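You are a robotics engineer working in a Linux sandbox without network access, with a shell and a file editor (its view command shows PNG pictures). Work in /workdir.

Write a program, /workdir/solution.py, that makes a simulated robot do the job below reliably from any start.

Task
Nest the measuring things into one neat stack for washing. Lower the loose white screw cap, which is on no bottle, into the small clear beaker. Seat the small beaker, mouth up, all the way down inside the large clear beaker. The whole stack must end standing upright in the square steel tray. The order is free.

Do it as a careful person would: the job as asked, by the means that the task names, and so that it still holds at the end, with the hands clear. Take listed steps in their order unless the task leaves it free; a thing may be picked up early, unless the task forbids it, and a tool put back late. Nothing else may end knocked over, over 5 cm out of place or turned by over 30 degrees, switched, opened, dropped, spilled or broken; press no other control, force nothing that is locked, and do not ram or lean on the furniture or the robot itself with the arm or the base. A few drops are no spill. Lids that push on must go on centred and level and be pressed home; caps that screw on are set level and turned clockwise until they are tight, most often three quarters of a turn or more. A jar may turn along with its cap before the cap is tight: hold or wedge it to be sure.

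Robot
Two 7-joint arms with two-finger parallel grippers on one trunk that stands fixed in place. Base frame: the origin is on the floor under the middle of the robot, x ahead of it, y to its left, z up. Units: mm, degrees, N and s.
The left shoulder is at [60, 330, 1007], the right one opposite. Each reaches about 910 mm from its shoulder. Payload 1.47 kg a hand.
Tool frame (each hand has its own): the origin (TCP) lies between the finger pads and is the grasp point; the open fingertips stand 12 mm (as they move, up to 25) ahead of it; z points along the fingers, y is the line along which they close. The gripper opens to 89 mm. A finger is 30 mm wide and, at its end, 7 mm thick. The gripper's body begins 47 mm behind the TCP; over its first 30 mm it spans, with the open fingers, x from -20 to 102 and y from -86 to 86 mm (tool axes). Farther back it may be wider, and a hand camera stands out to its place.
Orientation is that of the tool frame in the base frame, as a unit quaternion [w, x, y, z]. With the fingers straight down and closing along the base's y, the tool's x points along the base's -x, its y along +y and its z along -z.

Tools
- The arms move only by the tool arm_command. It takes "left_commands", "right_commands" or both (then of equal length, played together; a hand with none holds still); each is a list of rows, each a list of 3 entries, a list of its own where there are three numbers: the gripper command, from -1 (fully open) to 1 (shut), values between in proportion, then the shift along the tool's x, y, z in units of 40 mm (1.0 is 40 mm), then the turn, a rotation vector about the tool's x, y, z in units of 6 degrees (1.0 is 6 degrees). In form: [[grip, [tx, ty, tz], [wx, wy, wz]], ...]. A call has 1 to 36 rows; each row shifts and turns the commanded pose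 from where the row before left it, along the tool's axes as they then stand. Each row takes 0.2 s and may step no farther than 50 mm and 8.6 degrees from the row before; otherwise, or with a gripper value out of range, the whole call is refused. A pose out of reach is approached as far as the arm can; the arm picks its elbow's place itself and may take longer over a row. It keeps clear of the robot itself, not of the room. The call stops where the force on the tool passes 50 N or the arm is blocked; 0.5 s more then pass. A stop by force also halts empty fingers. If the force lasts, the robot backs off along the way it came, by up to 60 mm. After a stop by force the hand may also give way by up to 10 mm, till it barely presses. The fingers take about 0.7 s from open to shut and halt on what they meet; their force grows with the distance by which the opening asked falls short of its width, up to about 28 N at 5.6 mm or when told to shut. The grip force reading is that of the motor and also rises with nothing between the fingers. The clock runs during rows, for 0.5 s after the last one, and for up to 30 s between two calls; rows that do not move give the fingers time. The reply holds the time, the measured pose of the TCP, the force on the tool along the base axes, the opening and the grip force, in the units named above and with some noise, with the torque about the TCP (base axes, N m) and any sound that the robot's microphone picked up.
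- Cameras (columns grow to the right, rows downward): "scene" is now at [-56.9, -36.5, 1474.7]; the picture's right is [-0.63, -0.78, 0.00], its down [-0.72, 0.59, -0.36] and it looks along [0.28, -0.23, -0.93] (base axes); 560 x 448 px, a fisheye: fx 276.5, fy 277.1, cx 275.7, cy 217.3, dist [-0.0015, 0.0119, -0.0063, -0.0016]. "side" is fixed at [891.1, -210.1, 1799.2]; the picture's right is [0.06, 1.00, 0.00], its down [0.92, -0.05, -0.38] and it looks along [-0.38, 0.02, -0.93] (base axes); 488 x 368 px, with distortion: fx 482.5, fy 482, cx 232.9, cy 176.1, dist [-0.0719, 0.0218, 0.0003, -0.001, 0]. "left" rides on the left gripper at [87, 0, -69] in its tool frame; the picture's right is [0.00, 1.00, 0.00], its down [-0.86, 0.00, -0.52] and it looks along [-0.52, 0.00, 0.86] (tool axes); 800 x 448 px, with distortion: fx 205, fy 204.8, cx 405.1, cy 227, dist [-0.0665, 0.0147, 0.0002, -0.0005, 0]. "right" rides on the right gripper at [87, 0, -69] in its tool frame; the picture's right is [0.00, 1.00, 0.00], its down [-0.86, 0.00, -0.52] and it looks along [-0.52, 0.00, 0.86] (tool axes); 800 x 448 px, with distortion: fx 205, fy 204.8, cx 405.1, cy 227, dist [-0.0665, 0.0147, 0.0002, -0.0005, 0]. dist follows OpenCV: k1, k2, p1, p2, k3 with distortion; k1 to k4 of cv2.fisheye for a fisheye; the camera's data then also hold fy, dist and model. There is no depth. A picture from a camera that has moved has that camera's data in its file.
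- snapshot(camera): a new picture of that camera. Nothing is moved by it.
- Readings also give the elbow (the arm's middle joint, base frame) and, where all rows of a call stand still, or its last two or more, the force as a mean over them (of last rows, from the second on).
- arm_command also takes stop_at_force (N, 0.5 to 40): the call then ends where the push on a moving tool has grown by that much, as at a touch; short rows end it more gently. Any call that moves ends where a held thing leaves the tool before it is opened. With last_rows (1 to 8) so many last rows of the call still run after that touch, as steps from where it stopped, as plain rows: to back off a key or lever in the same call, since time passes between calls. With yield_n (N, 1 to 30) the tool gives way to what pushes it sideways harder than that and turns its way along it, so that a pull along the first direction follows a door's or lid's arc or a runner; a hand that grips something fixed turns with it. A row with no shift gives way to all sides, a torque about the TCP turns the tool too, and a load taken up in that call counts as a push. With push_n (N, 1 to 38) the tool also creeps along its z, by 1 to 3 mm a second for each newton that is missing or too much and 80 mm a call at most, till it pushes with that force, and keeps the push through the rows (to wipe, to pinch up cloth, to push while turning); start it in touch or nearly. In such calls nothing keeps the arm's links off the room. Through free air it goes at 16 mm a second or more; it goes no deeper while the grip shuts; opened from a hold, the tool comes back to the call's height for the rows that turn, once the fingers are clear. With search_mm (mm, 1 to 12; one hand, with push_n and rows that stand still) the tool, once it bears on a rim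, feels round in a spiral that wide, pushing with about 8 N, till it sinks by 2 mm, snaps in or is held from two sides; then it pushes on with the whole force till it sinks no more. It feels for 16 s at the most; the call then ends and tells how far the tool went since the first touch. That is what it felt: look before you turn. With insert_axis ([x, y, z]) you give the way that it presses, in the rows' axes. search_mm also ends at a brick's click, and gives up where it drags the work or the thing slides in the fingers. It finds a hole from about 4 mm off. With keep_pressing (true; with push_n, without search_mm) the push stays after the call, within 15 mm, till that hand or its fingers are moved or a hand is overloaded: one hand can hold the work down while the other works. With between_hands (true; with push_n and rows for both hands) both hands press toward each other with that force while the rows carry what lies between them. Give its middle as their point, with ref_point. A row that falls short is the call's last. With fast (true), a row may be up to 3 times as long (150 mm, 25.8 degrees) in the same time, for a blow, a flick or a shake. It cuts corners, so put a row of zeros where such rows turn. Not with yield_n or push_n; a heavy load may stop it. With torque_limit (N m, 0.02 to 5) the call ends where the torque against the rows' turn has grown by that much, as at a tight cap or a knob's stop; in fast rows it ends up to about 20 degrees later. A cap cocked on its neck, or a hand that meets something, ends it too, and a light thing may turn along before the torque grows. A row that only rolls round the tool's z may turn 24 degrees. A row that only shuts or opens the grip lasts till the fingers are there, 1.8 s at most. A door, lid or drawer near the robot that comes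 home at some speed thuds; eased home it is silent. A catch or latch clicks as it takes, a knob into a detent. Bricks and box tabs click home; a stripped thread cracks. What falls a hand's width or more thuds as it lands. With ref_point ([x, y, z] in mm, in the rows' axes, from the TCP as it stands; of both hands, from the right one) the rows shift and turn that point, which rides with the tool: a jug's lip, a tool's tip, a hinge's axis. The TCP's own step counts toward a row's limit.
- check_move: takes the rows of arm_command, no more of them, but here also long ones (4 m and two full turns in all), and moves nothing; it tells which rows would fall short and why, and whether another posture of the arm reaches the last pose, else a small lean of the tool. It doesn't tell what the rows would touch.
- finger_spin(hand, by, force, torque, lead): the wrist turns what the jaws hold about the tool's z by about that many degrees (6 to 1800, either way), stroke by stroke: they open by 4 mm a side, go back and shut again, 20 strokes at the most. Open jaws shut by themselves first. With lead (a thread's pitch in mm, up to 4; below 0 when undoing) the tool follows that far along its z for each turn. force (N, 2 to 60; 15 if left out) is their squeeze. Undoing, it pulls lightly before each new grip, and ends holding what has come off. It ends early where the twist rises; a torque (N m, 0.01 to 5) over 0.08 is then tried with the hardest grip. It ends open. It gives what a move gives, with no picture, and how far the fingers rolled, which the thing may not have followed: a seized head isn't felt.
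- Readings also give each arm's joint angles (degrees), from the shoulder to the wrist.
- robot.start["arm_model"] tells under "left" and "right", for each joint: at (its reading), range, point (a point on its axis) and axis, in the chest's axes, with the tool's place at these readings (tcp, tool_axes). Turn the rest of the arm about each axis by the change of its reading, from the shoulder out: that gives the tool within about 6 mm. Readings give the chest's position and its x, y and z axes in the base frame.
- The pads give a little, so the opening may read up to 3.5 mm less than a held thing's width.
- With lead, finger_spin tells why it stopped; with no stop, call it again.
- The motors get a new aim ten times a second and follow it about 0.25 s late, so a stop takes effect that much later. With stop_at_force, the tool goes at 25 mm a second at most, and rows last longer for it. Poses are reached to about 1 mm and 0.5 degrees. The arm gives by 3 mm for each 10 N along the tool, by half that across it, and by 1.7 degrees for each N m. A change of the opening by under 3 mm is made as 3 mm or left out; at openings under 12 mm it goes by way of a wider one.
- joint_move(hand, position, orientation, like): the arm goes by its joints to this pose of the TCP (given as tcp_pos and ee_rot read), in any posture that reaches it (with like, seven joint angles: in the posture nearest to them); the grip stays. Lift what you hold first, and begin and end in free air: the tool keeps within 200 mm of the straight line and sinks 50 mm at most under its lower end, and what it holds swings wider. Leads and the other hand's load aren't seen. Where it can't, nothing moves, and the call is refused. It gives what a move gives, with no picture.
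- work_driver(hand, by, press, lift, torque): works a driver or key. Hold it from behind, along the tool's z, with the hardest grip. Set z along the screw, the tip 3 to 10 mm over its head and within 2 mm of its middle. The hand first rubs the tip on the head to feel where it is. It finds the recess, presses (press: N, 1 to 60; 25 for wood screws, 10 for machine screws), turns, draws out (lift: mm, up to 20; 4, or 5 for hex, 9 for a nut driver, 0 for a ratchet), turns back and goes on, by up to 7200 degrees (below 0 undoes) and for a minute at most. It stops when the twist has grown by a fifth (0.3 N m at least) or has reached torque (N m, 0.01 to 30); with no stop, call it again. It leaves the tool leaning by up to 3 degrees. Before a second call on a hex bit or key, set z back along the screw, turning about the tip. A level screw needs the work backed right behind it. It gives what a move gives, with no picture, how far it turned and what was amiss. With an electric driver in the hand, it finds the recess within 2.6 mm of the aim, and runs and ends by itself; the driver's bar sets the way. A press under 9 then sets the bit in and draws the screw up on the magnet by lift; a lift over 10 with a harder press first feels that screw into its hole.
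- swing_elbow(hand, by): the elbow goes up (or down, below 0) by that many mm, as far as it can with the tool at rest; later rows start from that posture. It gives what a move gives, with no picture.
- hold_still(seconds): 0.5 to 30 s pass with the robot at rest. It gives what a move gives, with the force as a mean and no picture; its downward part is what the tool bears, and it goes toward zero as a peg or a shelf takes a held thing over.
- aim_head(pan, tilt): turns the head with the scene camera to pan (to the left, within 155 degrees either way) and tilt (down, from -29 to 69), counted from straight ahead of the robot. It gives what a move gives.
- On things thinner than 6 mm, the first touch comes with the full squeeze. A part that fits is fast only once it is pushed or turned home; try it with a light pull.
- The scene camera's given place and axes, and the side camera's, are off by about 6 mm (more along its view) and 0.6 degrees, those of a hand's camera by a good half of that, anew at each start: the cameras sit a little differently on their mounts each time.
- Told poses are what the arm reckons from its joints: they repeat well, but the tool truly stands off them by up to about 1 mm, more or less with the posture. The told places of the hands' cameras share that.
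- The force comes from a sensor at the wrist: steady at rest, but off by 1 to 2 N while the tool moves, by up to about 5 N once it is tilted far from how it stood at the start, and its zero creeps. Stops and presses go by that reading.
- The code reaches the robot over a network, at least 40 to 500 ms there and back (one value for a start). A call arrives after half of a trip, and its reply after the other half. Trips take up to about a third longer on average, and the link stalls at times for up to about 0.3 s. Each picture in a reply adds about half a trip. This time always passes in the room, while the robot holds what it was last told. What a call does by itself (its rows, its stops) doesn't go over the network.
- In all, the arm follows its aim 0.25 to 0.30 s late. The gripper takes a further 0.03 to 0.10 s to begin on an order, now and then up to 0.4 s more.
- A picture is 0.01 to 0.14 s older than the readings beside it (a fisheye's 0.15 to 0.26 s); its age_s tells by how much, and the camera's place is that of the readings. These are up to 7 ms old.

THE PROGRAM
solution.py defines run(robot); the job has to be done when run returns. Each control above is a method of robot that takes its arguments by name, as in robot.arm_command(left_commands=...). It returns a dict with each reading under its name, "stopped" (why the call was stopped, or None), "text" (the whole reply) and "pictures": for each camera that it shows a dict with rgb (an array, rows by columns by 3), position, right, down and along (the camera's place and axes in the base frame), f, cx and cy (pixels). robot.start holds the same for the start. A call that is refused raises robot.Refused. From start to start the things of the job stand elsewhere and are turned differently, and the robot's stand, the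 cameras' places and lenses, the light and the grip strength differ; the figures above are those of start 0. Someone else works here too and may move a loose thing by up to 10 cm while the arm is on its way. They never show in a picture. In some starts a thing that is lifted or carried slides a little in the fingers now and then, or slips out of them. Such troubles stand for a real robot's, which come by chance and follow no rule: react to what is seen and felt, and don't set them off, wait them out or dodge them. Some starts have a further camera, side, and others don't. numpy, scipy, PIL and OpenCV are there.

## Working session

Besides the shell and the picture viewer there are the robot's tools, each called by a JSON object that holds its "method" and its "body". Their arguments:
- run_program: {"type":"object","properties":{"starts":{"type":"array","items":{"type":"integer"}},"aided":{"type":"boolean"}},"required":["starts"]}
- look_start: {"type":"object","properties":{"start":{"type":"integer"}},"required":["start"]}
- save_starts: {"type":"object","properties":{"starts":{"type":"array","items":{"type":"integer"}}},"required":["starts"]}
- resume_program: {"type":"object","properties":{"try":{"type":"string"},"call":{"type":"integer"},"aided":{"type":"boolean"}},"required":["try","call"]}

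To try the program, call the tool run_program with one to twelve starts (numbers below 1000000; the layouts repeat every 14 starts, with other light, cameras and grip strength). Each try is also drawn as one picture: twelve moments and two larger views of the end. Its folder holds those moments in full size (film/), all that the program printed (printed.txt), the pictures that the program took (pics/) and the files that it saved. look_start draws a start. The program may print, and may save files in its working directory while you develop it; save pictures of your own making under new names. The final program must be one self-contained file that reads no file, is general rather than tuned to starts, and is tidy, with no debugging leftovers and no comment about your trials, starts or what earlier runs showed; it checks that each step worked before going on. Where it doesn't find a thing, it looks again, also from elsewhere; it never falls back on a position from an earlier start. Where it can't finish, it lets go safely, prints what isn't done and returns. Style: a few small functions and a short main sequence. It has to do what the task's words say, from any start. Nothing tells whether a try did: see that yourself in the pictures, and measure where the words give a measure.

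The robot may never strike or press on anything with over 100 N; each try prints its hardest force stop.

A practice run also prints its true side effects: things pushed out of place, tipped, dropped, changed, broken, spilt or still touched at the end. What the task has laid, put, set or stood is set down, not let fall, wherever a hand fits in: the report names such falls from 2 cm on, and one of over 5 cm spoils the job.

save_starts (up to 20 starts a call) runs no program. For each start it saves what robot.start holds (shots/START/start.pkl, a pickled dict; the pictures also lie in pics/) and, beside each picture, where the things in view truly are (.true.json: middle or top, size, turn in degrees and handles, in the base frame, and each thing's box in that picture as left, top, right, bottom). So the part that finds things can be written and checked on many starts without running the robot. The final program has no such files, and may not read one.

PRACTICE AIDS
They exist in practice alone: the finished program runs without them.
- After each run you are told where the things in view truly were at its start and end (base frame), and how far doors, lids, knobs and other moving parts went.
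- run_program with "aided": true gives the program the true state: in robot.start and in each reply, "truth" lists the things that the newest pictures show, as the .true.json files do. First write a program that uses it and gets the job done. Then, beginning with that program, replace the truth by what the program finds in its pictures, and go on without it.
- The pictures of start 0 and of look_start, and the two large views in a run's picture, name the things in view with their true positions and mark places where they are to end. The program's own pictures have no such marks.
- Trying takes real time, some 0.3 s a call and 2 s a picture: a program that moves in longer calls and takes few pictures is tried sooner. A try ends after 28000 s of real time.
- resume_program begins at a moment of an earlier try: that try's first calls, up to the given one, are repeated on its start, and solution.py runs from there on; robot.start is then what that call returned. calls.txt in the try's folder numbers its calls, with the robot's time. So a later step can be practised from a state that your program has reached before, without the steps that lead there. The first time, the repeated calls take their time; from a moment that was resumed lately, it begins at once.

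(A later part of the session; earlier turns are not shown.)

```bash
cd /workdir && ls dev runs | head -100
```

```text
dev:
a1.py
a2.py
alib.py
base.py
cal.pkl
cal0.py
cal1.py
data.py
e1.py
e2.py
e3.py
e4.py
hook.py
mk.sh
mos.py
rec.sh
s1.py
s2.py
sol.py
sum.py
t1.py
t2.py
t3.py
t4.py
tile.py
vis0.py
x_drop.py
x_tip.py

runs:
002_start4
003_start4
004_start0
004_start1
005_start0
005_start1
006_start10
006_start11
006_start12
006_start13
006_start2
006_start3
006_start4
006_start5
006_start6
006_start7
006_start8
006_start9
007_start13
008_start13
009_start3
009_start4
009_start6
009_start8
009_start9
010_start0
010_start3
011_start15
011_start16
011_start18
011_start19
011_start20
011_start21
012_start22
012_start23
012_start24
013_start25
013_start26
013_start27
014_start28
014_start29
014_start31
```

```bash
cd /workdir && sed -n 1,330p dev/sol.py
```

```text
"""Nest the screw cap in the small beaker, that in the large one, and stand the stack in the tray.

Lengths are in mm and angles in degrees. A hand's pose is (x, y, z, yaw, tilt): yaw is the heading
of its camera side, and tilt swings the fingers from straight down toward that side.
"""
from collections import namedtuple
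from contextlib import suppress

import cv2
import numpy as np
from scipy.spatial.transform import Rotation

BENCH = 780.0       # height of the bench top
FLOOR = 4.0         # thickness of a beaker's or the tray's bottom
TRAVEL = 950.0      # height at which the empty hand passes over the things
HEADROOM = 16.0     # kept under a carried thing
ATTEMPTS = 8
UP = np.array([0.0, 0.0, 1.0])

Thing = namedtuple("Thing", "centre axis")
Shape = namedtuple("Shape", "foot radius height")
SHAPES = {"tray": Shape(140, 140, 21), "large": Shape(34.2, 35.2, 88.2),
          "small": Shape(20.2, 21.2, 56), "cap": Shape(13.5, 13.5, 18)}
HOSTS = {"cap": "small", "small": "large", "large": "tray"}
FADING = {"tray": 1.4, "large": 1.25}   # how much fainter a thing looks inside these
NAMES = {"cap": "cap", "small": "small beaker", "large": "large beaker", "tray": "tray"}

# The held point lies `rise` over the thing's centre, `ahead` of the TCP and `aside` of it.
# It should bear no higher than `slack` over its place, which allows for sliding in the fingers.
Grip = namedtuple("Grip", "rise ahead aside opening widths release slack tilts")
GRIPS = {"cap": Grip(4, 20, 0, 50, (14, 35), 33, 6, (0, 10, 20)),
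         "small": Grip(12, 11, 0, 70, (37, 46), 70, 22, (0, 10, 20, 30)),
         "large": Grip(32, 0, 0, 89, (64, 75), 89, 28, (0, 10, 20, 30))}
WALL_GRIP = Grip(9, 25, 15.6, 24, (7, 15), 22, 22, (0,))
INSET = 7.0         # the small beaker sits off centre to leave room for the outer finger

# Poses of the left hand, mirrored for the right one; the second round follows a fruitless first.
HOME = (450, 430, 1060, -120, 0)
SURVEYS = (((590, 470, 1000, -145, 0), (600, 260, 990, -165, 0), (590, 60, 990, -180, 0),
            (590, 100, 980, -90, 0)),
           ((530, 130, 1010, -180, 0), (630, 360, 1000, -150, 0), (600, 560, 1010, -110, 0)))
MAP = np.moveaxis(np.mgrid[400:1000:2, -750:750:2], 0, -1).astype(float)
# An outline's points lie round the mouth, round the foot and up two flanks, at these levels.
PART = np.repeat([0, 1, 2, 3], [24, 24, 6, 6])
LEVEL = np.r_[np.ones(24), np.zeros(24), np.tile(np.linspace(0.1, 0.9, 6), 2)]
FINGER_EDGES = np.array([((-12, 45.2, 12), (12, 45.2, 12)), ((-15, 45, -18), (-15, 45, 9)),
                         ((15, 52.2, 9), (15, 52.2, -3)), ((15, 47, 10.8), (15, 50, 10.8))])


class Surprise(Exception):
    """What is seen or felt is not what the step needs."""


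# ---------------------------------------------------------------- geometry

def unit(degrees):
    angle = np.radians(degrees)
    return np.stack([np.cos(angle), np.sin(angle), 0 * angle], axis=-1)


def heading(vector, near=0.0):
    return near + (np.degrees(np.arctan2(vector[1], vector[0])) - near + 180) % 360 - 180


def apart(points, point):
    return np.linalg.norm(points[..., :2] - point[:2], axis=-1)


def lattice(reach, step, dimensions=2):
    line = np.arange(-reach, reach + step / 2, step)
    return np.stack(np.meshgrid(*[line] * dimensions), axis=-1).reshape(-1, dimensions)


def frame_of(pose):
    return Rotation.from_euler("ZY", [pose[3], -pose[4]], degrees=True).as_matrix() * [1, -1, -1]


def at_height(pose, z):
    return np.r_[pose[:2], z, pose[3:]]


def hand_points(opening):
    """Points on the underside of the fingers, their links, the body and the wrist (tool frame)."""
    half = opening / 2
    tip = np.sqrt(55 ** 2 - (half - 9) ** 2) - 30
    slabs = ((-15, 15, half, half + 13, tip), (-20, 20, half, half + 42, -25),
             (-38, 38, 0, 60, -47), (38, 102, 0, 28, -47),
             *((-45, 45, 0, 45, z) for z in (-110, -170, -230)))
    return np.array([(x, side * y, z) for x0, x1, y0, y1, z in slabs for side in (-1, 1)
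                     for x in np.linspace(x0, x1, 4) for y in np.linspace(y0, y1, 4)])


def hull_points(name, thing):
    """Points round both ends of a cap or beaker."""
    across = np.linalg.svd([thing.axis])[2][1:]
    ring = SHAPES[name].radius * unit(np.arange(0, 360, 22.5))[:, :2] @ across
    half = SHAPES[name].height / 2 * thing.axis
    return thing.centre + np.vstack([ring - half, ring + half])


# ---------------------------------------------------------------- seeing

class View:
    """A hand camera's picture: brightness against the wood, bare wood, and what the hand hides."""

    def __init__(self, picture, shift=np.zeros(3)):
        self.picture = picture
        self.axes = np.float32([picture[key] for key in ("right", "down", "along")])
        self.eye = picture["position"] + shift @ self.axes
        rgb = cv2.GaussianBlur(np.float32(picture["rgb"]), (0, 0), 0.8)
        self.grey = rgb @ np.float32([0.1, 0.4, 0.5])
        gripper_white = np.median(rgb[425:445, 330:470], axis=(0, 1))
        red, _, blue = cv2.split(cv2.blur(rgb + 5, (3, 3)) / (gripper_white + 5))
        self.wood = np.float32(red > 1.3 * blue)
        self.light = np.log(self.grey + 10)
        self.light -= np.average(self.light, weights=self.wood + 1e-6)
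        self.clear = cv2.erode(np.float32(self.grey > 32), np.ones((7, 7)))
        self.clear[:250], self.clear[375:] = 1, 0

    def project(self, points):
        """Pixels of points in the room, as column + 1j * row."""
        x, y, z = np.moveaxis(np.float32(points - self.eye) @ self.axes.T, -1, 0)
        x, y = (np.clip(value / np.maximum(z, 1), -4, 4) for value in (x, y))
        k1, k2, p1, p2 = map(float, self.picture["dist"][:4])
        r2 = x * x + y * y
        scale = 1 + r2 * (k1 + k2 * r2) + 2 * (p1 * y + p2 * x)
        return (self.picture["f"] * (x * scale + p2 * r2) + self.picture["cx"]
                + 1j * (self.picture["fy"] * (y * scale + p1 * r2) + self.picture["cy"]))

    def edges(self, points, neighbours, middles):
        """Pixels of points on an outline, and unit steps across it, away from the middles."""
        pixels = self.project(points)
        across = 1j * (self.project(neighbours) - pixels)
        across *= np.sign(((pixels - self.project(middles)) * across.conj()).real)
        return pixels, across / (abs(across) + 1e-9)

    def hide(self, points):
        pixels = self.project(points)
        cv2.fillConvexPoly(self.clear, cv2.convexHull(np.int32(np.c_[pixels.real, pixels.imag])), 0)


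def sample(image, pixels):
    return cv2.remap(image, np.float32(pixels.real), np.float32(pixels.imag), cv2.INTER_LINEAR)


def camera_shift(pictures, tcp, frame):
    """How far the camera sits off its told place, from where it sees the open fingers.

    The brightest of several pictures leaves only the fingers dark. The pose is the last one's.
    """
    view = View(dict(pictures[-1], rgb=np.max([picture["rgb"] for picture in pictures], axis=0)))
    starts, ends = np.vstack([FINGER_EDGES, FINGER_EDGES * [1, -1, 1]]).swapaxes(0, 1)
    points = np.vstack(np.linspace(starts, ends, 8))
    neighbours = points + np.tile(ends - starts, (8, 1)) / 50
    middles = np.sign(points) * [0, 48, 0]
    image, shift = np.sqrt(view.grey), np.zeros(3)
    for reach, step in ((10, 1), (1.2, 0.2)):
        shifts = shift + lattice(reach, step, 3)
        origins = tcp - (shifts @ view.axes)[:, None]
        pixels, out = view.edges(*(origins + p @ frame.T for p in (points, neighbours, middles)))
        contrast = sample(image, pixels + 1.5 * out) - sample(image, pixels - 1.5 * out)
        shift = shifts[contrast.mean(axis=1).argmax()]
    return shift


def outline(view, name, centres, axis):
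    """Outline pixels of a round thing at each centre, steps outward, and which are outermost."""
    foot, radius, height = SHAPES[name]
    sight = view.eye - centres
    facing = sight - np.outer(sight @ axis, axis)
    distance = np.linalg.norm(facing, axis=1, keepdims=True) + 1e-6
    spokes = np.stack([facing, np.cross(axis, facing)], axis=1) / distance[:, None]
    grazing = (foot + (radius - foot) * (sight @ axis / height + 0.5))[:, None] / distance
    flank = np.arccos(np.clip(grazing, -1, 1))
    angle = np.where(PART < 2, np.radians(15 * np.arange(len(PART))), flank * (5 - 2 * PART))

    def points(angle, level):
        angle, level = np.float32(angle), level[:, None]
        spoke = np.stack([np.cos(angle), np.sin(angle)], axis=-1) @ np.float32(spokes)
        return centres[:, None] + (level - 0.5) * height * axis + (foot + (radius - foot) * level) * spoke

    onward = points(angle + 0.02 * (PART < 2), LEVEL + 0.02 * (PART >= 2))
    middles = centres[:, None] + (LEVEL[:, None] - 0.5) * height * axis
    end_in_view = (2 * LEVEL - 1) * (sight @ axis)[:, None] > height / 2
    outermost = np.where(PART < 2, (np.cos(angle) > grazing) != end_in_view, abs(grazing) < 0.9)
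    return *view.edges(points(angle, LEVEL), onward, middles), outermost


def round_evidence(view, name, centres, axis):
    """Fit and weight of outline points: all is brighter inside, but a beaker's lip is a bright line."""
    pixels, out, outermost = outline(view, name, centres, axis)
    inner, middle, outer = (sample(view.light, pixels + step * out) for step in (-2, 0, 2))
    floor_shows = name != "cap" and axis[2] > 0
    weight = sample(view.clear, pixels) * (outermost | (PART == 0) | (PART == 1) & floor_shows)
    if name == "cap":
        top = sample(view.light, view.project(centres[:, None] + SHAPES[name].height / 2 * axis))
        return np.tanh((inner - outer) / 0.2) * np.clip((top - 0.6) / 0.3, 0, 1), weight
    line, step = middle - (inner + outer) / 2, inner - outer
    return np.tanh(np.where(PART == 0, line / 0.025, step / 0.08)), weight


def tray_evidence(view, centres, turn):
    """Fit and weight of points round the tray's rim: steel inside it and wood outside."""
    angles = np.arange(0, 360, 7.5)
    rim = unit(angles + turn) * 114 / np.linalg.norm(unit(angles), 5, axis=1, keepdims=True)
    inner, outer = (view.project(centres[:, None] + 10 * UP + size * rim) for size in (0.92, 1.08))
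    return (sample(view.wood, outer) - sample(view.wood, inner),
            sample(view.clear, outer) * sample(view.clear, inner))


def likeness(views, name, centres, axis):
    """How well the views, the near ones most, show the thing at each centre: 1 at best."""
    def pooled(evidence):
        total, count = 0, 0.15
        for view in views:
            fit, weight = evidence(view)
            nearness = (250 / np.linalg.norm(centres - view.eye, axis=1)) ** 2
            total = total + nearness * (fit * weight).mean(axis=1)
            count = count + nearness * weight.mean(axis=1)
        return total / count

    if name == "tray":
        return np.max([pooled(lambda view: tray_evidence(view, centres, turn))
                       for turn in range(0, 90, 10)], axis=0)
    return pooled(lambda view: round_evidence(view, name, centres, axis))


class Scene:
    """Where the things are and where the bench is bare.

    The search ends at a beaker that has fallen over, since the smaller things may be lying in it.
    """

    def __init__(self, views):
        wood = np.zeros(MAP.shape[:2], bool)
        for view in views:
            wood |= sample(view.wood * view.clear, view.project(np.insert(MAP, 2, BENCH, 2))) > 0.9
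        depth = MAP[..., 0] - MAP[np.argmax(wood.mean(axis=1) > 0.3), 0, 0]
        self.room = 2 * cv2.distanceTransform(np.uint8(wood), cv2.DIST_L2, 5)
        covered = 2 * cv2.distanceTransform(np.uint8(~wood & (depth > 0)), cv2.DIST_L2, 5)
        searched = (depth < 340) & (abs(MAP[..., 1]) < 640) & (MAP.sum(axis=2) % 4 == 0)
        self.things, self.fallen, self.clutter = {}, None, covered > 2
        for name, shape in SHAPES.items():
            thing = self.find(views, name, MAP[searched & (covered > shape.radius / 2.5)])
            self.things[name] = thing
            self.clutter &= apart(MAP, thing.centre) > shape.radius + 20
            if not thing.axis[2]:
                self.fallen = name
                break

    def find(self, views, name, spots):
        def search(spots, axes):
            return self.refined(views, name, self.best_match(views, name, spots, axes)[1], 6)

        score, thing = search(spots[::5] if name == "tray" else spots, [UP]) if len(spots) else (0, None)
        if 0 < score < 0.62 and name in ("small", "large"):
            lying_score, lying = search(spots[::3], unit(np.arange(0, 360, 15)))
            if lying_score > max(score, 0.56):
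                return lying
        if score < 0.45:
            raise Surprise(f"the {NAMES[name]} was not found")
        return thing

    def best_match(self, views, name, spots, axes):
        """The score and the pose of the best match among these spots and axes."""
        matches = []
        for axis in axes:
            for chunk in np.array_split(spots, len(spots) // 1000 + 1):
                centres = self.resting(name, chunk, axis)
                scores = likeness(views, name, centres, axis)
                for host in FADING.keys() & self.larger(name):
                    scores[self.within(centres, host)] *= FADING[host]
                matches.append((scores.max(), Thing(centres[scores.argmax()], axis)))
        return max(matches, key=lambda match: match[0])

    def refined(self, views, name, thing, reach):
        for reach, turn in ((reach, 5), (reach / 8, 1)):
            axes = [UP] if thing.axis[2] else unit(heading(thing.axis) + turn * np.arange(-3, 4))
            spots = thing.centre[:2] + lattice(reach, reach / 10)
            score, thing = self.best_match(views, name, spots, axes)
        return score, thing

    def confirm(self, view, name):
        """Check that the thing is about where it is thought to be, and measure its place anew."""
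        reach, needed = (100, 0.25) if name == "tray" else (15, 0.4)
        score, thing = self.refined([view], name, self.things[name], reach)
        if score < needed:
            raise Surprise(f"the {NAMES[name]} is not where it should be")
        self.things[name] = thing

    def larger(self, name):
        return [other for other in self.things if SHAPES[other].radius > SHAPES[name].radius]

    def within(self, points, host):
        thing = self.things[host]
        return (apart(points, thing.centre) < min(SHAPES[host].radius, 60)) & (thing.axis[2] > 0)

    def nested(self, name):
        thing = self.things.get(name)
        return thing is not None and thing.axis[2] > 0 and self.within(thing.centre, HOSTS[name])

    def stack(self, name):
        """The thing and what it has in it."""
        return [name] + [inner for guest, host in HOSTS.items()
                         if host == name and self.nested(guest) for inner in self.stack(guest)]

    def resting(self, name, spots, axis=UP):
        """Centres of the thing as it would rest at these spots, on the bench or in larger things."""
        shape = SHAPES[name]
        floors = sum(self.within(spots, other) for other in self.larger(name))
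        z = BENCH + FLOOR * floors + (shape.height / 2 if axis[2] else shape.radius)
        return np.concatenate([spots[..., :2], 0 * spots[..., :1] + np.expand_dims(z, -1)], axis=-1)

    def surface(self, points, margin, ignored):
        """Height of what stands under each point or within the margin of it."""
        heights = np.full(len(points), BENCH)
        for name in self.things.keys() - set(ignored):
            (centre, axis), (_, radius, height) = self.things[name], SHAPES[name]
            half = height / 2
            spread, top = (radius, half) if axis[2] else (np.hypot(radius, half), radius)
            over = apart(points, centre) < spread + margin
            heights[over] = np.maximum(heights[over], centre[2] + top)
        return heights

    def crowding(self, points, ignored):
        """A cost for a hand at these points; infinite where it would touch a known thing."""
        near = [(self.surface(points, margin, ignored) > points[:, 2]).any() for margin in (4, 14, 28)]
        cells = np.clip((points[:, :2] - MAP[0, 0]) / 2, 0, np.array(MAP.shape[:2]) - 1).astype(int)
        return np.inf if near[0] else 5 * sum(near) + 30 * self.clutter[tuple(cells.T)].mean()
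```

```bash
cd /workdir && sed -n 330,760p dev/sol.py
```

```text
    def free_spots(self, name):
        """Places on bare wood with room for the thing and the hand."""
        radius = SHAPES[name].radius
        spots = MAP[::10, ::10][self.room[::10, ::10] > radius + 20]
        return spots[self.surface(spots, radius + 45, self.stack(name)) == BENCH]


# ---------------------------------------------------------------- moving

class Arm:
    def __init__(self, robot, hand, side):
        self.robot, self.hand, self.side = robot, hand, side
        self.shoulder = np.array([60.0, 330.0 * side, 1007.0])
        self.mirror = np.array([1, side, 1, side, 1])
        self.grip = -1.0
        self.shift = None   # of the camera from its told place
        self.load = None    # points of the held thing in the tool frame
        self.failed = []    # poses in which something went wrong
        self.note(robot.start)

    def note(self, reply):
        tcp = np.array(reply[f"{self.hand}_tcp_pos"])
        self.frame = Rotation.from_quat(np.roll(reply[f"{self.hand}_ee_rot"], -1)).as_matrix()
        yaw = heading(np.cross(UP, self.frame[:, 1]), self.bearing(tcp))
        self.pose = np.r_[tcp, yaw, np.degrees(np.arctan2(self.frame[2, 0], -self.frame[2, 2]))]
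        self.opening = reply[f"{self.hand}_opening"]

    def bearing(self, point):
        return heading(point[:2] - self.shoulder[:2])

    def reaches(self, pose):
        fingers = frame_of(pose)[:, 2]
        outward = unit(self.bearing(pose))
        outward -= fingers * (outward @ fingers)
        wrist = pose[:3] - 247 * fingers - 76 * outward / np.linalg.norm(outward)
        return np.linalg.norm(wrist - self.shoulder) < 636 and abs(pose[3] - self.bearing(pose)) < 166

    def unfold(self):
        """Go home with the elbow up, a posture from which the whole bench can be worked."""
        pose = HOME * self.mirror
        if self.pose[2] < pose[2] - 20:
            self.rise()
            self.play(self.rows_to(self.tucked(self.pose), 40))
            self.play(self.rows_to(pose, 40))
        bearing = self.bearing(pose)
        self.note(self.robot.joint_move(
            hand=self.hand, position=pose[:3].tolist(),
            orientation=np.roll(Rotation.from_matrix(frame_of(pose)).as_quat(), 1).tolist(),
            like=[-self.side * bearing, 5, 0, 100, 0, 80, self.side * (pose[3] - bearing)]))

    def play(self, rows, **options):
        """Run the rows; tell whether they were stopped."""
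        for first in range(0, len(rows), 36):
            reply = self.robot.arm_command(**{f"{self.hand}_commands": rows[first:first + 36]}, **options)
            self.note(reply)
            if self.load is not None and self.opening < 4:
                self.load = None
                raise Surprise("the thing slipped out of the fingers")
            if reply["stopped"]:
                return True
        return False

    def rows_to(self, goal, step):
        change = goal - self.pose
        count = int(max(np.linalg.norm(change[:3]) / step, np.linalg.norm(change[3:]) / 7.5)) + 1
        frames = [self.frame] + [frame_of(pose) for pose in np.linspace(self.pose, goal, count + 1)[1:]]
        return [[self.grip, (change[:3] @ before / count / 40).tolist(),
                 (Rotation.from_matrix(before.T @ after).as_rotvec(degrees=True) / 6).tolist()]
                for before, after in zip(frames, frames[1:])]

    def move(self, goal):
        stopped = self.play(self.rows_to(goal, 40 if self.load is None else 25))
        if stopped or np.linalg.norm((goal - self.pose)[:3]) > 8:
            raise Surprise(f"the {self.hand} hand did not get where it was sent")

    def feel(self, goal):
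        """Go slowly toward the goal; tell whether something was touched."""
        return self.play(self.rows_to(goal, 4), stop_at_force=3)

    def jaws(self, opening):
        self.grip, self.load = 1 - 2 * opening / 89, None
        self.play([[self.grip, [0, 0, 0], [0, 0, 0]]])

    def rise(self):
        if self.pose[2] < TRAVEL - 5:
            self.play(self.rows_to(at_height(self.pose, TRAVEL), 20))

    def tucked(self, pose):
        """The pose drawn in far enough for the hand to turn freely."""
        excess = max(apart(pose, self.shoulder) - 640, 0)
        return pose - np.r_[excess * unit(self.bearing(pose)), 0, 0]

    def travel(self, goal):
        """Take the empty hand over the things to the goal."""
        self.rise()
        for pose in (self.tucked(self.pose), self.tucked(goal), goal):
            if np.linalg.norm(pose - self.pose) > 5:
                self.move(pose)

    def picture(self):
        return self.robot.snapshot(camera=self.hand)["pictures"][self.hand]

    def look(self):
        return View(self.picture(), self.shift)

    def look_at(self, point):
        """A view of the point from above and from the robot's side, where clear plastic shows best."""
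        bearing = self.bearing(point)
        self.travel(self.tucked(np.r_[(point - 20 * unit(bearing))[:2], TRAVEL, bearing - 150 * self.side, 0]))
        return self.look()


# ---------------------------------------------------------------- planning

Plan = namedtuple("Plan", "cost arm grip pick place")


def holding_pose(thing, grip, yaw, tilt):
    frame = frame_of((0, 0, 0, yaw, tilt))
    tcp = thing.centre + grip.rise * thing.axis + grip.aside * frame[:, 1] - grip.ahead * frame[:, 2]
    return np.r_[tcp, yaw, tilt]


def best_stance(arm, scene, thing, grip, tilt, ignored):
    """The cost and pose of the least crowded way to hold the thing with this tilt."""
    bearing = arm.bearing(thing.centre)
    if thing.axis[2]:
        turns = np.arange(-45, 46, 15) if tilt else np.arange(-150, 151, 15)
    else:
        turns = [heading(thing.axis, bearing) - bearing]
    points = hand_points(grip.opening)
    best = (np.inf, None)
    for turn in turns:
        pose = holding_pose(thing, grip, bearing + turn, tilt)
        if arm.reaches(pose) and arm.reaches(at_height(pose, TRAVEL)):
            awkward = abs(turn) / 20 + abs(tilt) / 2 if tilt else abs(turn + 135 * arm.side) / 30
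            repeats = sum(np.linalg.norm(pose - failed) < 25 for failed in arm.failed)
            cost = awkward + 6 * repeats + scene.crowding(pose[:3] + points @ frame_of(pose).T, ignored)
            best = min(best, (cost, pose), key=lambda stance: stance[0])
    return best


def plan_move(arms, scene, name, goal, grip, ignored):
    """The best way to stand the thing with its centre at the goal, or None."""
    thing, plans = scene.things[name], []
    tilts = zip(grip.tilts, grip.tilts) if thing.axis[2] else [(-15, 75)]
    for pick_tilt, place_tilt in tilts:
        for arm in arms:
            pick_cost, pick = best_stance(arm, scene, thing, grip, pick_tilt, scene.stack(name))
            if pick is not None:
                cost, place = best_stance(arm, scene, Thing(goal, UP), grip, place_tilt, ignored)
                if place is not None:
                    plans.append(Plan(pick_cost + cost, arm, grip, pick, place))
    return min(plans, key=lambda plan: plan.cost, default=None)


def plan_nesting(arms, scene, name):
    host = HOSTS[name]
    goal = scene.resting(name, scene.things[host].centre)
    ignored = scene.stack(name) + [other for other in SHAPES if scene.within(goal, other)]
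    if name == "cap":
        # The fingers do not fit into the beaker: they come down on its rim.
        goal[2] = scene.things[host].centre[2] + SHAPES[host].height / 2 + 1
    return plan_move(arms, scene, name, goal, WALL_GRIP if name == "small" else GRIPS[name], ignored)


def plan_setting_aside(arms, scene, name, partner):
    """A move to bare wood within easy reach of the arm that is nearest to the partner."""
    shoulder = min((arm.shoulder for arm in arms), key=lambda at: apart(at, scene.things[partner].centre))
    spots = scene.free_spots(name)
    way = apart(spots, scene.things[name].centre)
    for spot in spots[np.argsort(abs(way - 80) + 5 * np.maximum(apart(spots, shoulder) - 620, 0))][:40]:
        plan = plan_move(arms, scene, name, scene.resting(name, spot), GRIPS[name], scene.stack(name))
        if plan:
            return plan
    return None


# ---------------------------------------------------------------- the job

def survey(arms):
    """Find all things; if one is missing, look from more places."""
    views = []
    for poses in SURVEYS:
        for arm in arms:
            arm.unfold()
            arm.jaws(89)
        for arm in arms:
            make_way(arms, arm)
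            pictures = []
            for pose in poses:
                arm.travel(pose * arm.mirror)
                pictures.append(arm.picture())
            if arm.shift is None:
                arm.shift = camera_shift(pictures, arm.pose[:3], arm.frame)
            views += [View(picture, arm.shift) for picture in pictures]
        try:
            return Scene(views)
        except Surprise:
            if poses is SURVEYS[-1]:
                raise


def make_way(arms, working):
    for arm in arms:
        if arm is not working:
            arm.travel(HOME * arm.mirror)


def take(scene, name, plan):
    """Grip the thing after a last look from just above it."""
    arm, grip = plan.arm, plan.grip
    arm.travel(at_height(plan.pick, TRAVEL))
    arm.jaws(grip.opening)
    hover = hull_points(name, scene.things[name])[:, 2].max() + 40
    arm.move(at_height(plan.pick, hover))
    scene.confirm(arm.look(), name)
    thing = scene.things[name]
    yaw = plan.pick[3] if thing.axis[2] else heading(thing.axis, plan.pick[3])
    pick = holding_pose(thing, grip, yaw, plan.pick[4])
    arm.move(at_height(pick, hover))
    if arm.feel(pick) and arm.pose[2] > pick[2] + 3:
        raise Surprise(f"the fingers met something on their way to the {NAMES[name]}")
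    arm.jaws(0)
    if not grip.widths[0] < arm.opening < grip.widths[1]:
        arm.jaws(grip.opening)
        raise Surprise(f"the fingers missed the {NAMES[name]}")
    arm.load = (hull_points(name, thing) - arm.pose[:3]) @ arm.frame


def carry(scene, name, arm, place):
    """Bring the load over its place, keeping it low until something has to be cleared."""
    points = np.vstack([arm.load, hand_points(arm.opening)])
    path = np.linspace(arm.pose, place, 50)
    offsets = (points @ frame_of(pose).T for pose in path)
    heights = HEADROOM + np.array([
        (scene.surface(pose[:3] + offset, 14, scene.stack(name)) - offset[:, 2]).max()
        for pose, offset in zip(path, offsets)])
    last_low = np.argmax(np.append(heights[1:] > heights[0] + 3, True))
    legs = ((0, heights[0]), (last_low, heights[0]), (last_low, heights.max()), (-1, heights.max()))
    for index, height in legs:
        goal = at_height(path[index], height)
        if np.linalg.norm(goal - arm.pose) > 4:
            arm.move(goal)


def deliver(scene, name, plan, host):
    """Take the load to its place, lower it till it bears and let go; return where it is."""
    arm, place = plan.arm, plan.place.copy()
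    carry(scene, name, arm, place)
    if host:
        view, expected = arm.look(), scene.things[host].centre
        view.hide(arm.pose[:3] + arm.load @ arm.frame.T)
        scene.confirm(view, host)
        place[:2] += (scene.things[host].centre - expected)[:2]
        arm.move(at_height(place, arm.pose[2]))
    if plan.grip is WALL_GRIP:
        place[:3] -= INSET * arm.frame[:, 1]
    touched = arm.feel(at_height(place, place[2] - 8))
    if not touched or arm.pose[2] > place[2] + plan.grip.slack:
        raise Surprise(f"the {NAMES[name]} did not come to rest where it should")
    spot = arm.pose[:3] + arm.frame @ arm.load.mean(axis=0)
    arm.jaws(plan.grip.release)
    return spot


def put_back(scene, name, plan):
    arm = plan.arm
    with suppress(Surprise):
        carry(scene, name, arm, plan.pick)
    if arm.load is not None:
        arm.feel(at_height(arm.pose, plan.pick[2] - 8))
        arm.jaws(plan.grip.opening)


def check_placed(scene, name, view, spot, host):
    """See that the thing stands at the spot, in its host if any, with all that it had in it."""
    stack = scene.stack(name)
    if host:
        scene.confirm(view, host)
    for inner in stack:
        scene.things[inner] = Thing(scene.resting(inner, spot), UP)
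        scene.confirm(view, inner)
        spot = scene.things[inner].centre
    if scene.stack(name) != stack or host and not scene.nested(name):
        raise Surprise(f"the {NAMES[name]} did not end up as it should")


def transfer(arms, scene, name, plan, host=None):
    """Carry the plan out and check the result; a thing that cannot be placed goes back."""
    arm = plan.arm
    make_way(arms, arm)
    try:
        take(scene, name, plan)
        spot = deliver(scene, name, plan, host)
    except Surprise:
        arm.failed += [plan.pick, plan.place]
        if arm.load is not None:
            put_back(scene, name, plan)
        raise
    check_placed(scene, name, arm.look_at(spot), spot, host)


def stand_up(arms, scene, name):
    plan = plan_setting_aside(arms, scene, name, name)
    if not plan:
        raise Surprise(f"the {NAMES[name]} lies where it cannot be stood up")
    transfer(arms, scene, name, plan)


def nest(arms, scene, name):
    """Put the thing into its host, first moving aside what is too far off or in the way."""
    host = HOSTS[name]
    pairs = [(name, host)] if host == "tray" else [(name, host), (host, name)]
    pairs.sort(key=lambda pair: -min(apart(arm.shoulder, scene.things[pair[0]].centre) for arm in arms))
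    for mover, partner in pairs + [("large", "tray"), (None, None)]:
        plan = plan_nesting(arms, scene, name)
        if plan:
            return transfer(arms, scene, name, plan, host)
        plan = mover and plan_setting_aside(arms, scene, mover, partner)
        if plan:
            transfer(arms, scene, mover, plan)
    raise Surprise(f"no hand can bring the {NAMES[name]} to the {NAMES[host]}")


def run(robot):
    arms = [Arm(robot, "right", -1), Arm(robot, "left", 1)]
    undone = list(HOSTS)
    for _ in range(ATTEMPTS):
        try:
            scene = survey(arms)
            undone = [name for name in HOSTS if not scene.nested(name)]
            if scene.fallen:
                stand_up(arms, scene, scene.fallen)
                continue
            while undone:
                nest(arms, scene, undone[0])
                undone.pop(0)
            break
        except (Surprise, robot.Refused) as trouble:
            print(f"Trouble: {trouble}.")
    for arm in arms:
        with suppress(robot.Refused):
            arm.unfold()
    for name in undone:
        print(f"Not done: the {NAMES[name]} is not known to be in the {NAMES[HOSTS[name]]}.")
```

```bash
cd /workdir && cp dev/sol.py solution.py && cat dev/hook.py dev/mk.sh dev/x_tip.py dev/x_drop.py dev/t1.py dev/t4.py dev/data.py dev/tile.py
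```

```text
# ================= dev hook (not part of the final program)
import pickle as _pk, time as _time
_LOG=open('log.txt','w'); _T={}; _N=[0]; _last={}
_TN={'spare screw cap':'cap','small beaker':'small','large beaker':'large','drip tray':'tray'}
def _log(*a): print(*a,file=_LOG,flush=True)
def _truth(rep):
    _last['t']=rep.get('t',_last.get('t'))
    for t in rep.get('truth',[]):
        if t['name'] in _TN:
            c=t.get('centre') or t['top']; _T[_TN[t['name']]]=dict(xy=np.array(c[:2]),z=c[2],tilt=t.get('tilt',0),yaw=t['yaw'],foot=t.get('foot_top_z',[780])[0])
def _err(k,th):
    return '%s %s ax %s'%(k,np.round(th.centre,1),np.round(th.axis,2) if not th.axis[2] else 'up')+(' err %s dz %.0f tilt %s'%(np.round(th.centre[:2]-_T[k]['xy'],1),th.centre[2]-_T[k]['z'],_T[k]['tilt']) if k in _T else '')
def _wrap(cls,name,f):
    old=getattr(cls,name); setattr(cls,name,lambda *a,**k: f(old,*a,**k))
def _note(old,s,rep):
    old(s,rep); _truth(rep)
    _log('   ',s.hand,np.round(s.pose,1).tolist(),'w',s.opening,'F',rep[s.hand+'_force'],'q',np.round(rep[s.hand+'_joint angles']).astype(int).tolist(),'t',rep['t'],(rep.get('stopped') or '')[:100])
_wrap(Arm,'note',_note)
def _pic(old,s):
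    rep=s.robot.snapshot(camera=s.hand); _truth(rep); pic=rep['pictures'][s.hand]; _N[0]+=1
    p=dict(pic); p['jpg']=cv2.imencode('.png',p.pop('rgb'))[1]
    _pk.dump(dict(pic=p,hand=s.hand,T=_T,pose=s.pose,frame=s.frame,shift=s.shift,opening=s.opening,loaded=s.load is not None),open('v%03d.pkl'%_N[0],'wb')); _log('  pic',_N[0],{k:(t['xy'].tolist(),t['z'],t['tilt']) for k,t in _T.items()})
    return pic
_wrap(Arm,'picture',_pic)
def _ref(old,s,views,name,thing,reach):
    sc,th=old(s,views,name,thing,reach); _log('  FIT' if len(views)==1 else '  FIND','%.2f'%sc,_err(name,th)); return sc,th
_wrap(Scene,'refined',_ref)
_tr=transfer
def transfer(arms,scene,name,plan,host=None):
    _log('== TRANSFER',name,host,plan.arm.hand,'cost %.1f'%plan.cost,np.round(plan.pick).tolist(),np.round(plan.place).tolist()); return _tr(arms,scene,name,plan,host)
def _sup(old,s,*a): _log('!! SURPRISE',*a); old(s,*a)
_wrap(Surprise,'__init__',_sup)
#!/bin/sh
cd /workdir; cat dev/sol.py dev/hook.py $@ > solution.py

# dev experiment: push a beaker over once, to practise the recovery
import random as _r
_done=[0]; _nest=nest
def nest(arms,scene,name):
    if name==_WHAT and not _done[0]:
        _done[0]=1; c=scene.things[name].centre; sh=SHAPES[name]; arm=min(arms,key=lambda a:apart(a.shoulder,c)); make_way(arms,arm)
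        ds=list(range(0,360,15)); _r.SystemRandom().shuffle(ds); free=scene.free_spots('cap') if 0 else MAP[scene.room>sh.radius+5]
        for d in ds:
            a=c-(sh.radius+22)*unit(d); b=c+(sh.height*.6-sh.radius)*unit(d); yaw=heading(unit(d+90),arm.bearing(c))
            if abs(yaw-arm.bearing(c))>150: yaw=heading(unit(d-90),arm.bearing(c))
            z=BENCH+sh.height+24-8; A=np.r_[a[:2],z,yaw,0]; B=np.r_[b[:2],z,yaw,0]
            if apart(free,c+(sh.height+sh.radius)*unit(d)).min()<3 and arm.reaches(A) and arm.reaches(B) and all(scene.crowding(P[:3]+hand_points(0)@frame_of(P).T,scene.stack(name))<12 for P in(A,B)): break
        _log('!! DEV push',d); arm.travel(at_height(A,TRAVEL)); arm.jaws(0); arm.move(A); arm.play(arm.rows_to(B,25)); arm.robot.hold_still(seconds=2)
        raise Surprise('DEV tip')
    return _nest(arms,scene,name)

# dev experiment: let a thing fall on purpose once, to practise the recovery
import random as _r
_done=[0]; _carry=carry
def carry(scene,name,arm,place):
    if name==_WHAT and not _done[0]:
        _done[0]=1; p=arm.pose.copy(); arm.move(at_height(p,p[2]+_H))
        q=arm.pose.copy(); q[4]+=_TILT; q[3]=arm.bearing(q)+_r.uniform(-140,140)*(_TILT==0 or .3); arm.move(q); arm.jaws(60 if name!='large' else 89); arm.robot.hold_still(seconds=1.5)
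        raise Surprise('DEV drop')
    return _carry(scene,name,arm,place)
import sys,time; sys.path.insert(0,'dev')
from data import *; import sol
from sol import *
def views(r):
    D=[d for d in run_(r) if d['tag']=='survey']; V=[]
    for h in('right','left'):
        d=[x for x in D if x['hand']==h][:3]; q=d[-1]['rep'][h+'_ee_rot']
        sh=camera_shift([x['pic'] for x in d],np.array(d[-1]['rep'][h+'_tcp_pos']),Rotation.from_quat(np.roll(q,-1)).as_matrix())
        V+=[View(x['pic'],sh) for x in d]
    return V,D[-1]['T']
import data; run_=data.run
if __name__=='__main__':
  for r in RUNS[:14]:
    t=time.time(); V,T=views(r); t1=time.time(); S=Scene(V)
    print(r[5:],*['%s %.2f e%.1f'%(k,S.refined(V,k,th,3)[0],apart(th.centre,T[k]['xy'])) for k,th in S.things.items()],'%.1f %.1f'%(t1-t,time.time()-t1))
from t1 import *
import sys
old=Scene.refined
def ref(s,V,k,th,r):
    sc,t=old(s,V,k,th,r); print(' %s%s %.2f e%.0f'%(k,'' if t.axis[2] else '@%.0f'%heading(t.axis),sc,apart(t.centre,T[k]['xy'])),end=''); return sc,t
Scene.refined=ref
for r,a in [('runs/013_start25',21),('runs/013_start26',29),('runs/013_start27',11),('runs/011_start18',14)]:
    D=run_(r)[a:a+(8 if '013' in r else 12)]; T=D[-1]['T']; t=time.time()
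    try: Scene([View(d['pic'],d['shift']) for d in D])
    except Surprise as e: print(e,end='')
    print(' time %.0f'%(time.time()-t),[d['hand'][0] for d in D])
import pickle,glob,cv2,numpy as np
def load(f):
    d=pickle.load(open(f,'rb')); d['pic']['rgb']=cv2.imdecode(d['pic'].pop('jpg'),1); d['f']=f; return d
def run(r): return [load(f) for f in sorted(glob.glob(r+'/v*.pkl'))]
RUNS=sorted(glob.glob('runs/00[569]_*'))
def proj(p,P):
    A=np.array([p['right'],p['down'],p['along']]); c=(np.array(P,float)-p['position'])@A.T
    return cv2.projectPoints(c.reshape(-1,1,3),np.zeros(3),np.zeros(3),np.array([[p['f'],0,p['cx']],[0,p['fy'],p['cy']],[0,0,1]]),np.array(p['dist'],float))[0].reshape(-1,2)
import sys,cv2,numpy as np
cols=int(sys.argv[1]); ims=[cv2.imread(f) for f in sys.argv[2:]]
h=max(i.shape[0] for i in ims); w=max(i.shape[1] for i in ims)
ims=[cv2.copyMakeBorder(i,0,h-i.shape[0],0,w-i.shape[1],0) for i in ims]
while len(ims)%cols: ims.append(ims[0]*0)
cv2.imwrite('/tmp/m.png',np.vstack([np.hstack(ims[i:i+cols]) for i in range(0,len(ims),cols)]))
```

{"method": "run_program", "body": {"starts": [100,101,102]}}

```text
start 100: the program ran to its end; ended at 754 s after 338 calls; force stops 0; side effects: none; picture: runs/015_start100/film.png
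truly, at the start (base frame, mm): spare screw cap middle [725.0, 505.0, 789.0], turned 27.0 degrees; beaker small top [544.0, 369.0, 784.0], turned 19.0 degrees; small beaker middle [544.0, 369.0, 808.0], turned 19.0 degrees; beaker top [648.0, -4.0, 784.0], turned -129.0 degrees; large beaker middle [648.0, -4.0, 824.0], turned -129.0 degrees; drip tray top [639.0, -195.0, 784.0], turned 89.0 degrees
truly, at the end (base frame, mm): spare screw cap middle [725.0, 505.0, 789.0], turned 27.0 degrees; beaker small top [544.0, 369.0, 784.0], turned 19.0 degrees; small beaker middle [544.0, 369.0, 808.0], turned 19.0 degrees; beaker top [648.0, -4.0, 784.0], turned -129.0 degrees; large beaker middle [648.0, -4.0, 824.0], turned -129.0 degrees; drip tray top [639.0, -195.0, 784.0], turned 89.0 degrees; overcap middle [803.0, 485.0, 914.0], turned -78.0 degrees; clear square bottle pump head middle [803.0, 485.0, 916.0], slid to -0.0 (shut 0.0, open 5.0); short treatment pump middle [803.0, 485.0, 848.0], turned -78.0 degrees; drip tray middle [639.0, -195.0, 791.0], turned 89.0 degrees; square bottle middle [803.0, 485.0, 838.0], turned -78.0 degrees; stirring paddle middle [785.0, -508.0, 784.0], turned -87.0 degrees
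truly, parts that move: clear square bottle pump head slides from 0 (shut) to 5 (open) mm: -0 at the start, -0 to -0 on the way, -0 at the end; clear lotion sample bottle pump head slides from 0 (shut) to 5 (open) mm: -0 at the start, -0 to -0 on the way, -0 at the end; clear round bottle pump head slides from 0 (shut) to 5 (open) mm: -0 at the start, -0 to -0 on the way, -0 at the end; brown slim bottle pump head slides from 0 (shut) to 5 (open) mm: -0 at the start, -0 to -0 on the way, -0 at the end; first spare pump head slides from 0 (shut) to 5 (open) mm: -0 at the start, -0 to -0 on the way, -0 at the end
Trouble: the small beaker was not found.
Trouble: the small beaker was not found.
Trouble: the small beaker was not found.
Trouble: the small beaker was not found.
Trouble: the small beaker was not found.
Trouble: the small beaker was not found.
Trouble: the small beaker was not found.
Trouble: the small beaker was not found.
Not done: the cap is not known to be in the small beaker.
Not done: the small beaker is not known to be in the large beaker.
Not done: the large beaker is not known to be in the tray.

start 101: the program ran to its end; ended at 180 s after 112 calls; force stops 0; side effects: none; picture: runs/015_start101/film.png
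truly, at the start (base frame, mm): spare screw cap middle [585.0, 205.0, 789.0], turned -24.0 degrees; beaker small top [714.0, 177.0, 784.0], turned 136.0 degrees; small beaker middle [714.0, 177.0, 808.0], turned 136.0 degrees; beaker top [622.0, -73.0, 784.0], turned 107.0 degrees; large beaker middle [622.0, -73.0, 824.0], turned 107.0 degrees; drip tray top [750.0, -398.0, 784.0], turned -96.0 degrees
truly, at the end (base frame, mm): spare screw cap middle [755.0, -403.0, 801.0], turned -22.0 degrees; beaker small top [754.0, -403.0, 792.0], turned 98.0 degrees; small beaker middle [754.0, -403.0, 816.0], turned 98.0 degrees; beaker top [757.0, -394.0, 788.0], turned 75.0 degrees; large beaker middle [757.0, -394.0, 828.0], turned 75.0 degrees; drip tray top [750.0, -398.0, 784.0], turned -96.0 degrees; drip tray middle [750.0, -398.0, 791.0], turned -96.0 degrees; overcap middle [853.0, 435.0, 914.0], turned -78.0 degrees; clear square bottle pump head middle [853.0, 435.0, 916.0], slid to -0.0 (shut 0.0, open 5.0); short treatment pump middle [853.0, 435.0, 848.0], turned -78.0 degrees
truly, parts that move: clear square bottle pump head slides from 0 (shut) to 5 (open) mm: -0 at the start, -0 to -0 on the way, -0 at the end; clear lotion sample bottle pump head slides from 0 (shut) to 5 (open) mm: -0 at the start, -0 to -0 on the way, -0 at the end; clear round bottle pump head slides from 0 (shut) to 5 (open) mm: -0 at the start, -0 to -0 on the way, -0 at the end; first spare pump head slides from 0 (shut) to 5 (open) mm: -0 at the start, -0 to -0 on the way, -0 at the end
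Trouble: the cap is not where it should be.

start 102: the program ran to its end; ended at 154 s after 80 calls; force stops 0; side effects: none; picture: runs/015_start102/film.png
truly, at the start (base frame, mm): spare screw cap middle [579.0, 157.0, 789.0], turned -46.0 degrees; beaker small top [633.0, 378.0, 784.0], turned -34.0 degrees; small beaker middle [633.0, 378.0, 808.0], turned -34.0 degrees; beaker top [613.0, 279.0, 784.0], turned -79.0 degrees; large beaker middle [613.0, 279.0, 824.0], turned -79.0 degrees; drip tray top [612.0, -206.0, 784.0], turned -79.0 degrees; clear square bottle pump head middle [803.0, 435.0, 916.0], slid to -0.0 (shut 0.0, open 5.0); short treatment pump middle [803.0, 435.0, 848.0], turned -78.0 degrees
truly, at the end (base frame, mm): spare screw cap middle [620.0, -219.0, 801.0], turned -89.0 degrees; beaker small top [618.0, -218.0, 792.0], turned -88.0 degrees; small beaker middle [618.0, -218.0, 816.0], turned -88.0 degrees; beaker top [619.0, -212.0, 788.0], turned -121.0 degrees; large beaker middle [619.0, -212.0, 828.0], turned -121.0 degrees; drip tray top [612.0, -206.0, 784.0], turned -79.0 degrees; drip tray middle [612.0, -206.0, 791.0], turned -79.0 degrees; short treatment pump middle [803.0, 435.0, 848.0], turned -78.0 degrees; square bottle middle [803.0, 435.0, 838.0], turned -78.0 degrees; stirring paddle middle [785.0, -507.0, 784.0], turned -87.0 degrees
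truly, parts that move: clear square bottle pump head slides from 0 (shut) to 5 (open) mm: -0 at the start, -0 to -0 on the way, -0 at the end; clear lotion sample bottle pump head slides from 0 (shut) to 5 (open) mm: -0 at the start, -0 to -0 on the way, -0 at the end; clear round bottle pump head slides from 0 (shut) to 5 (open) mm: -0 at the start, -0 to -0 on the way, -0 at the end; brown slim bottle pump head slides from 0 (shut) to 5 (open) mm: -0 at the start, -0 to -0 on the way, -0 at the end; first spare pump head slides from 0 (shut) to 5 (open) mm: -0 at the start, -0 to -0 on the way, -0 at the end; third spare pump head slides from 0 (shut) to 5 (open) mm: -0 at the start, -0 to -0 on the way, -0 at the end
```

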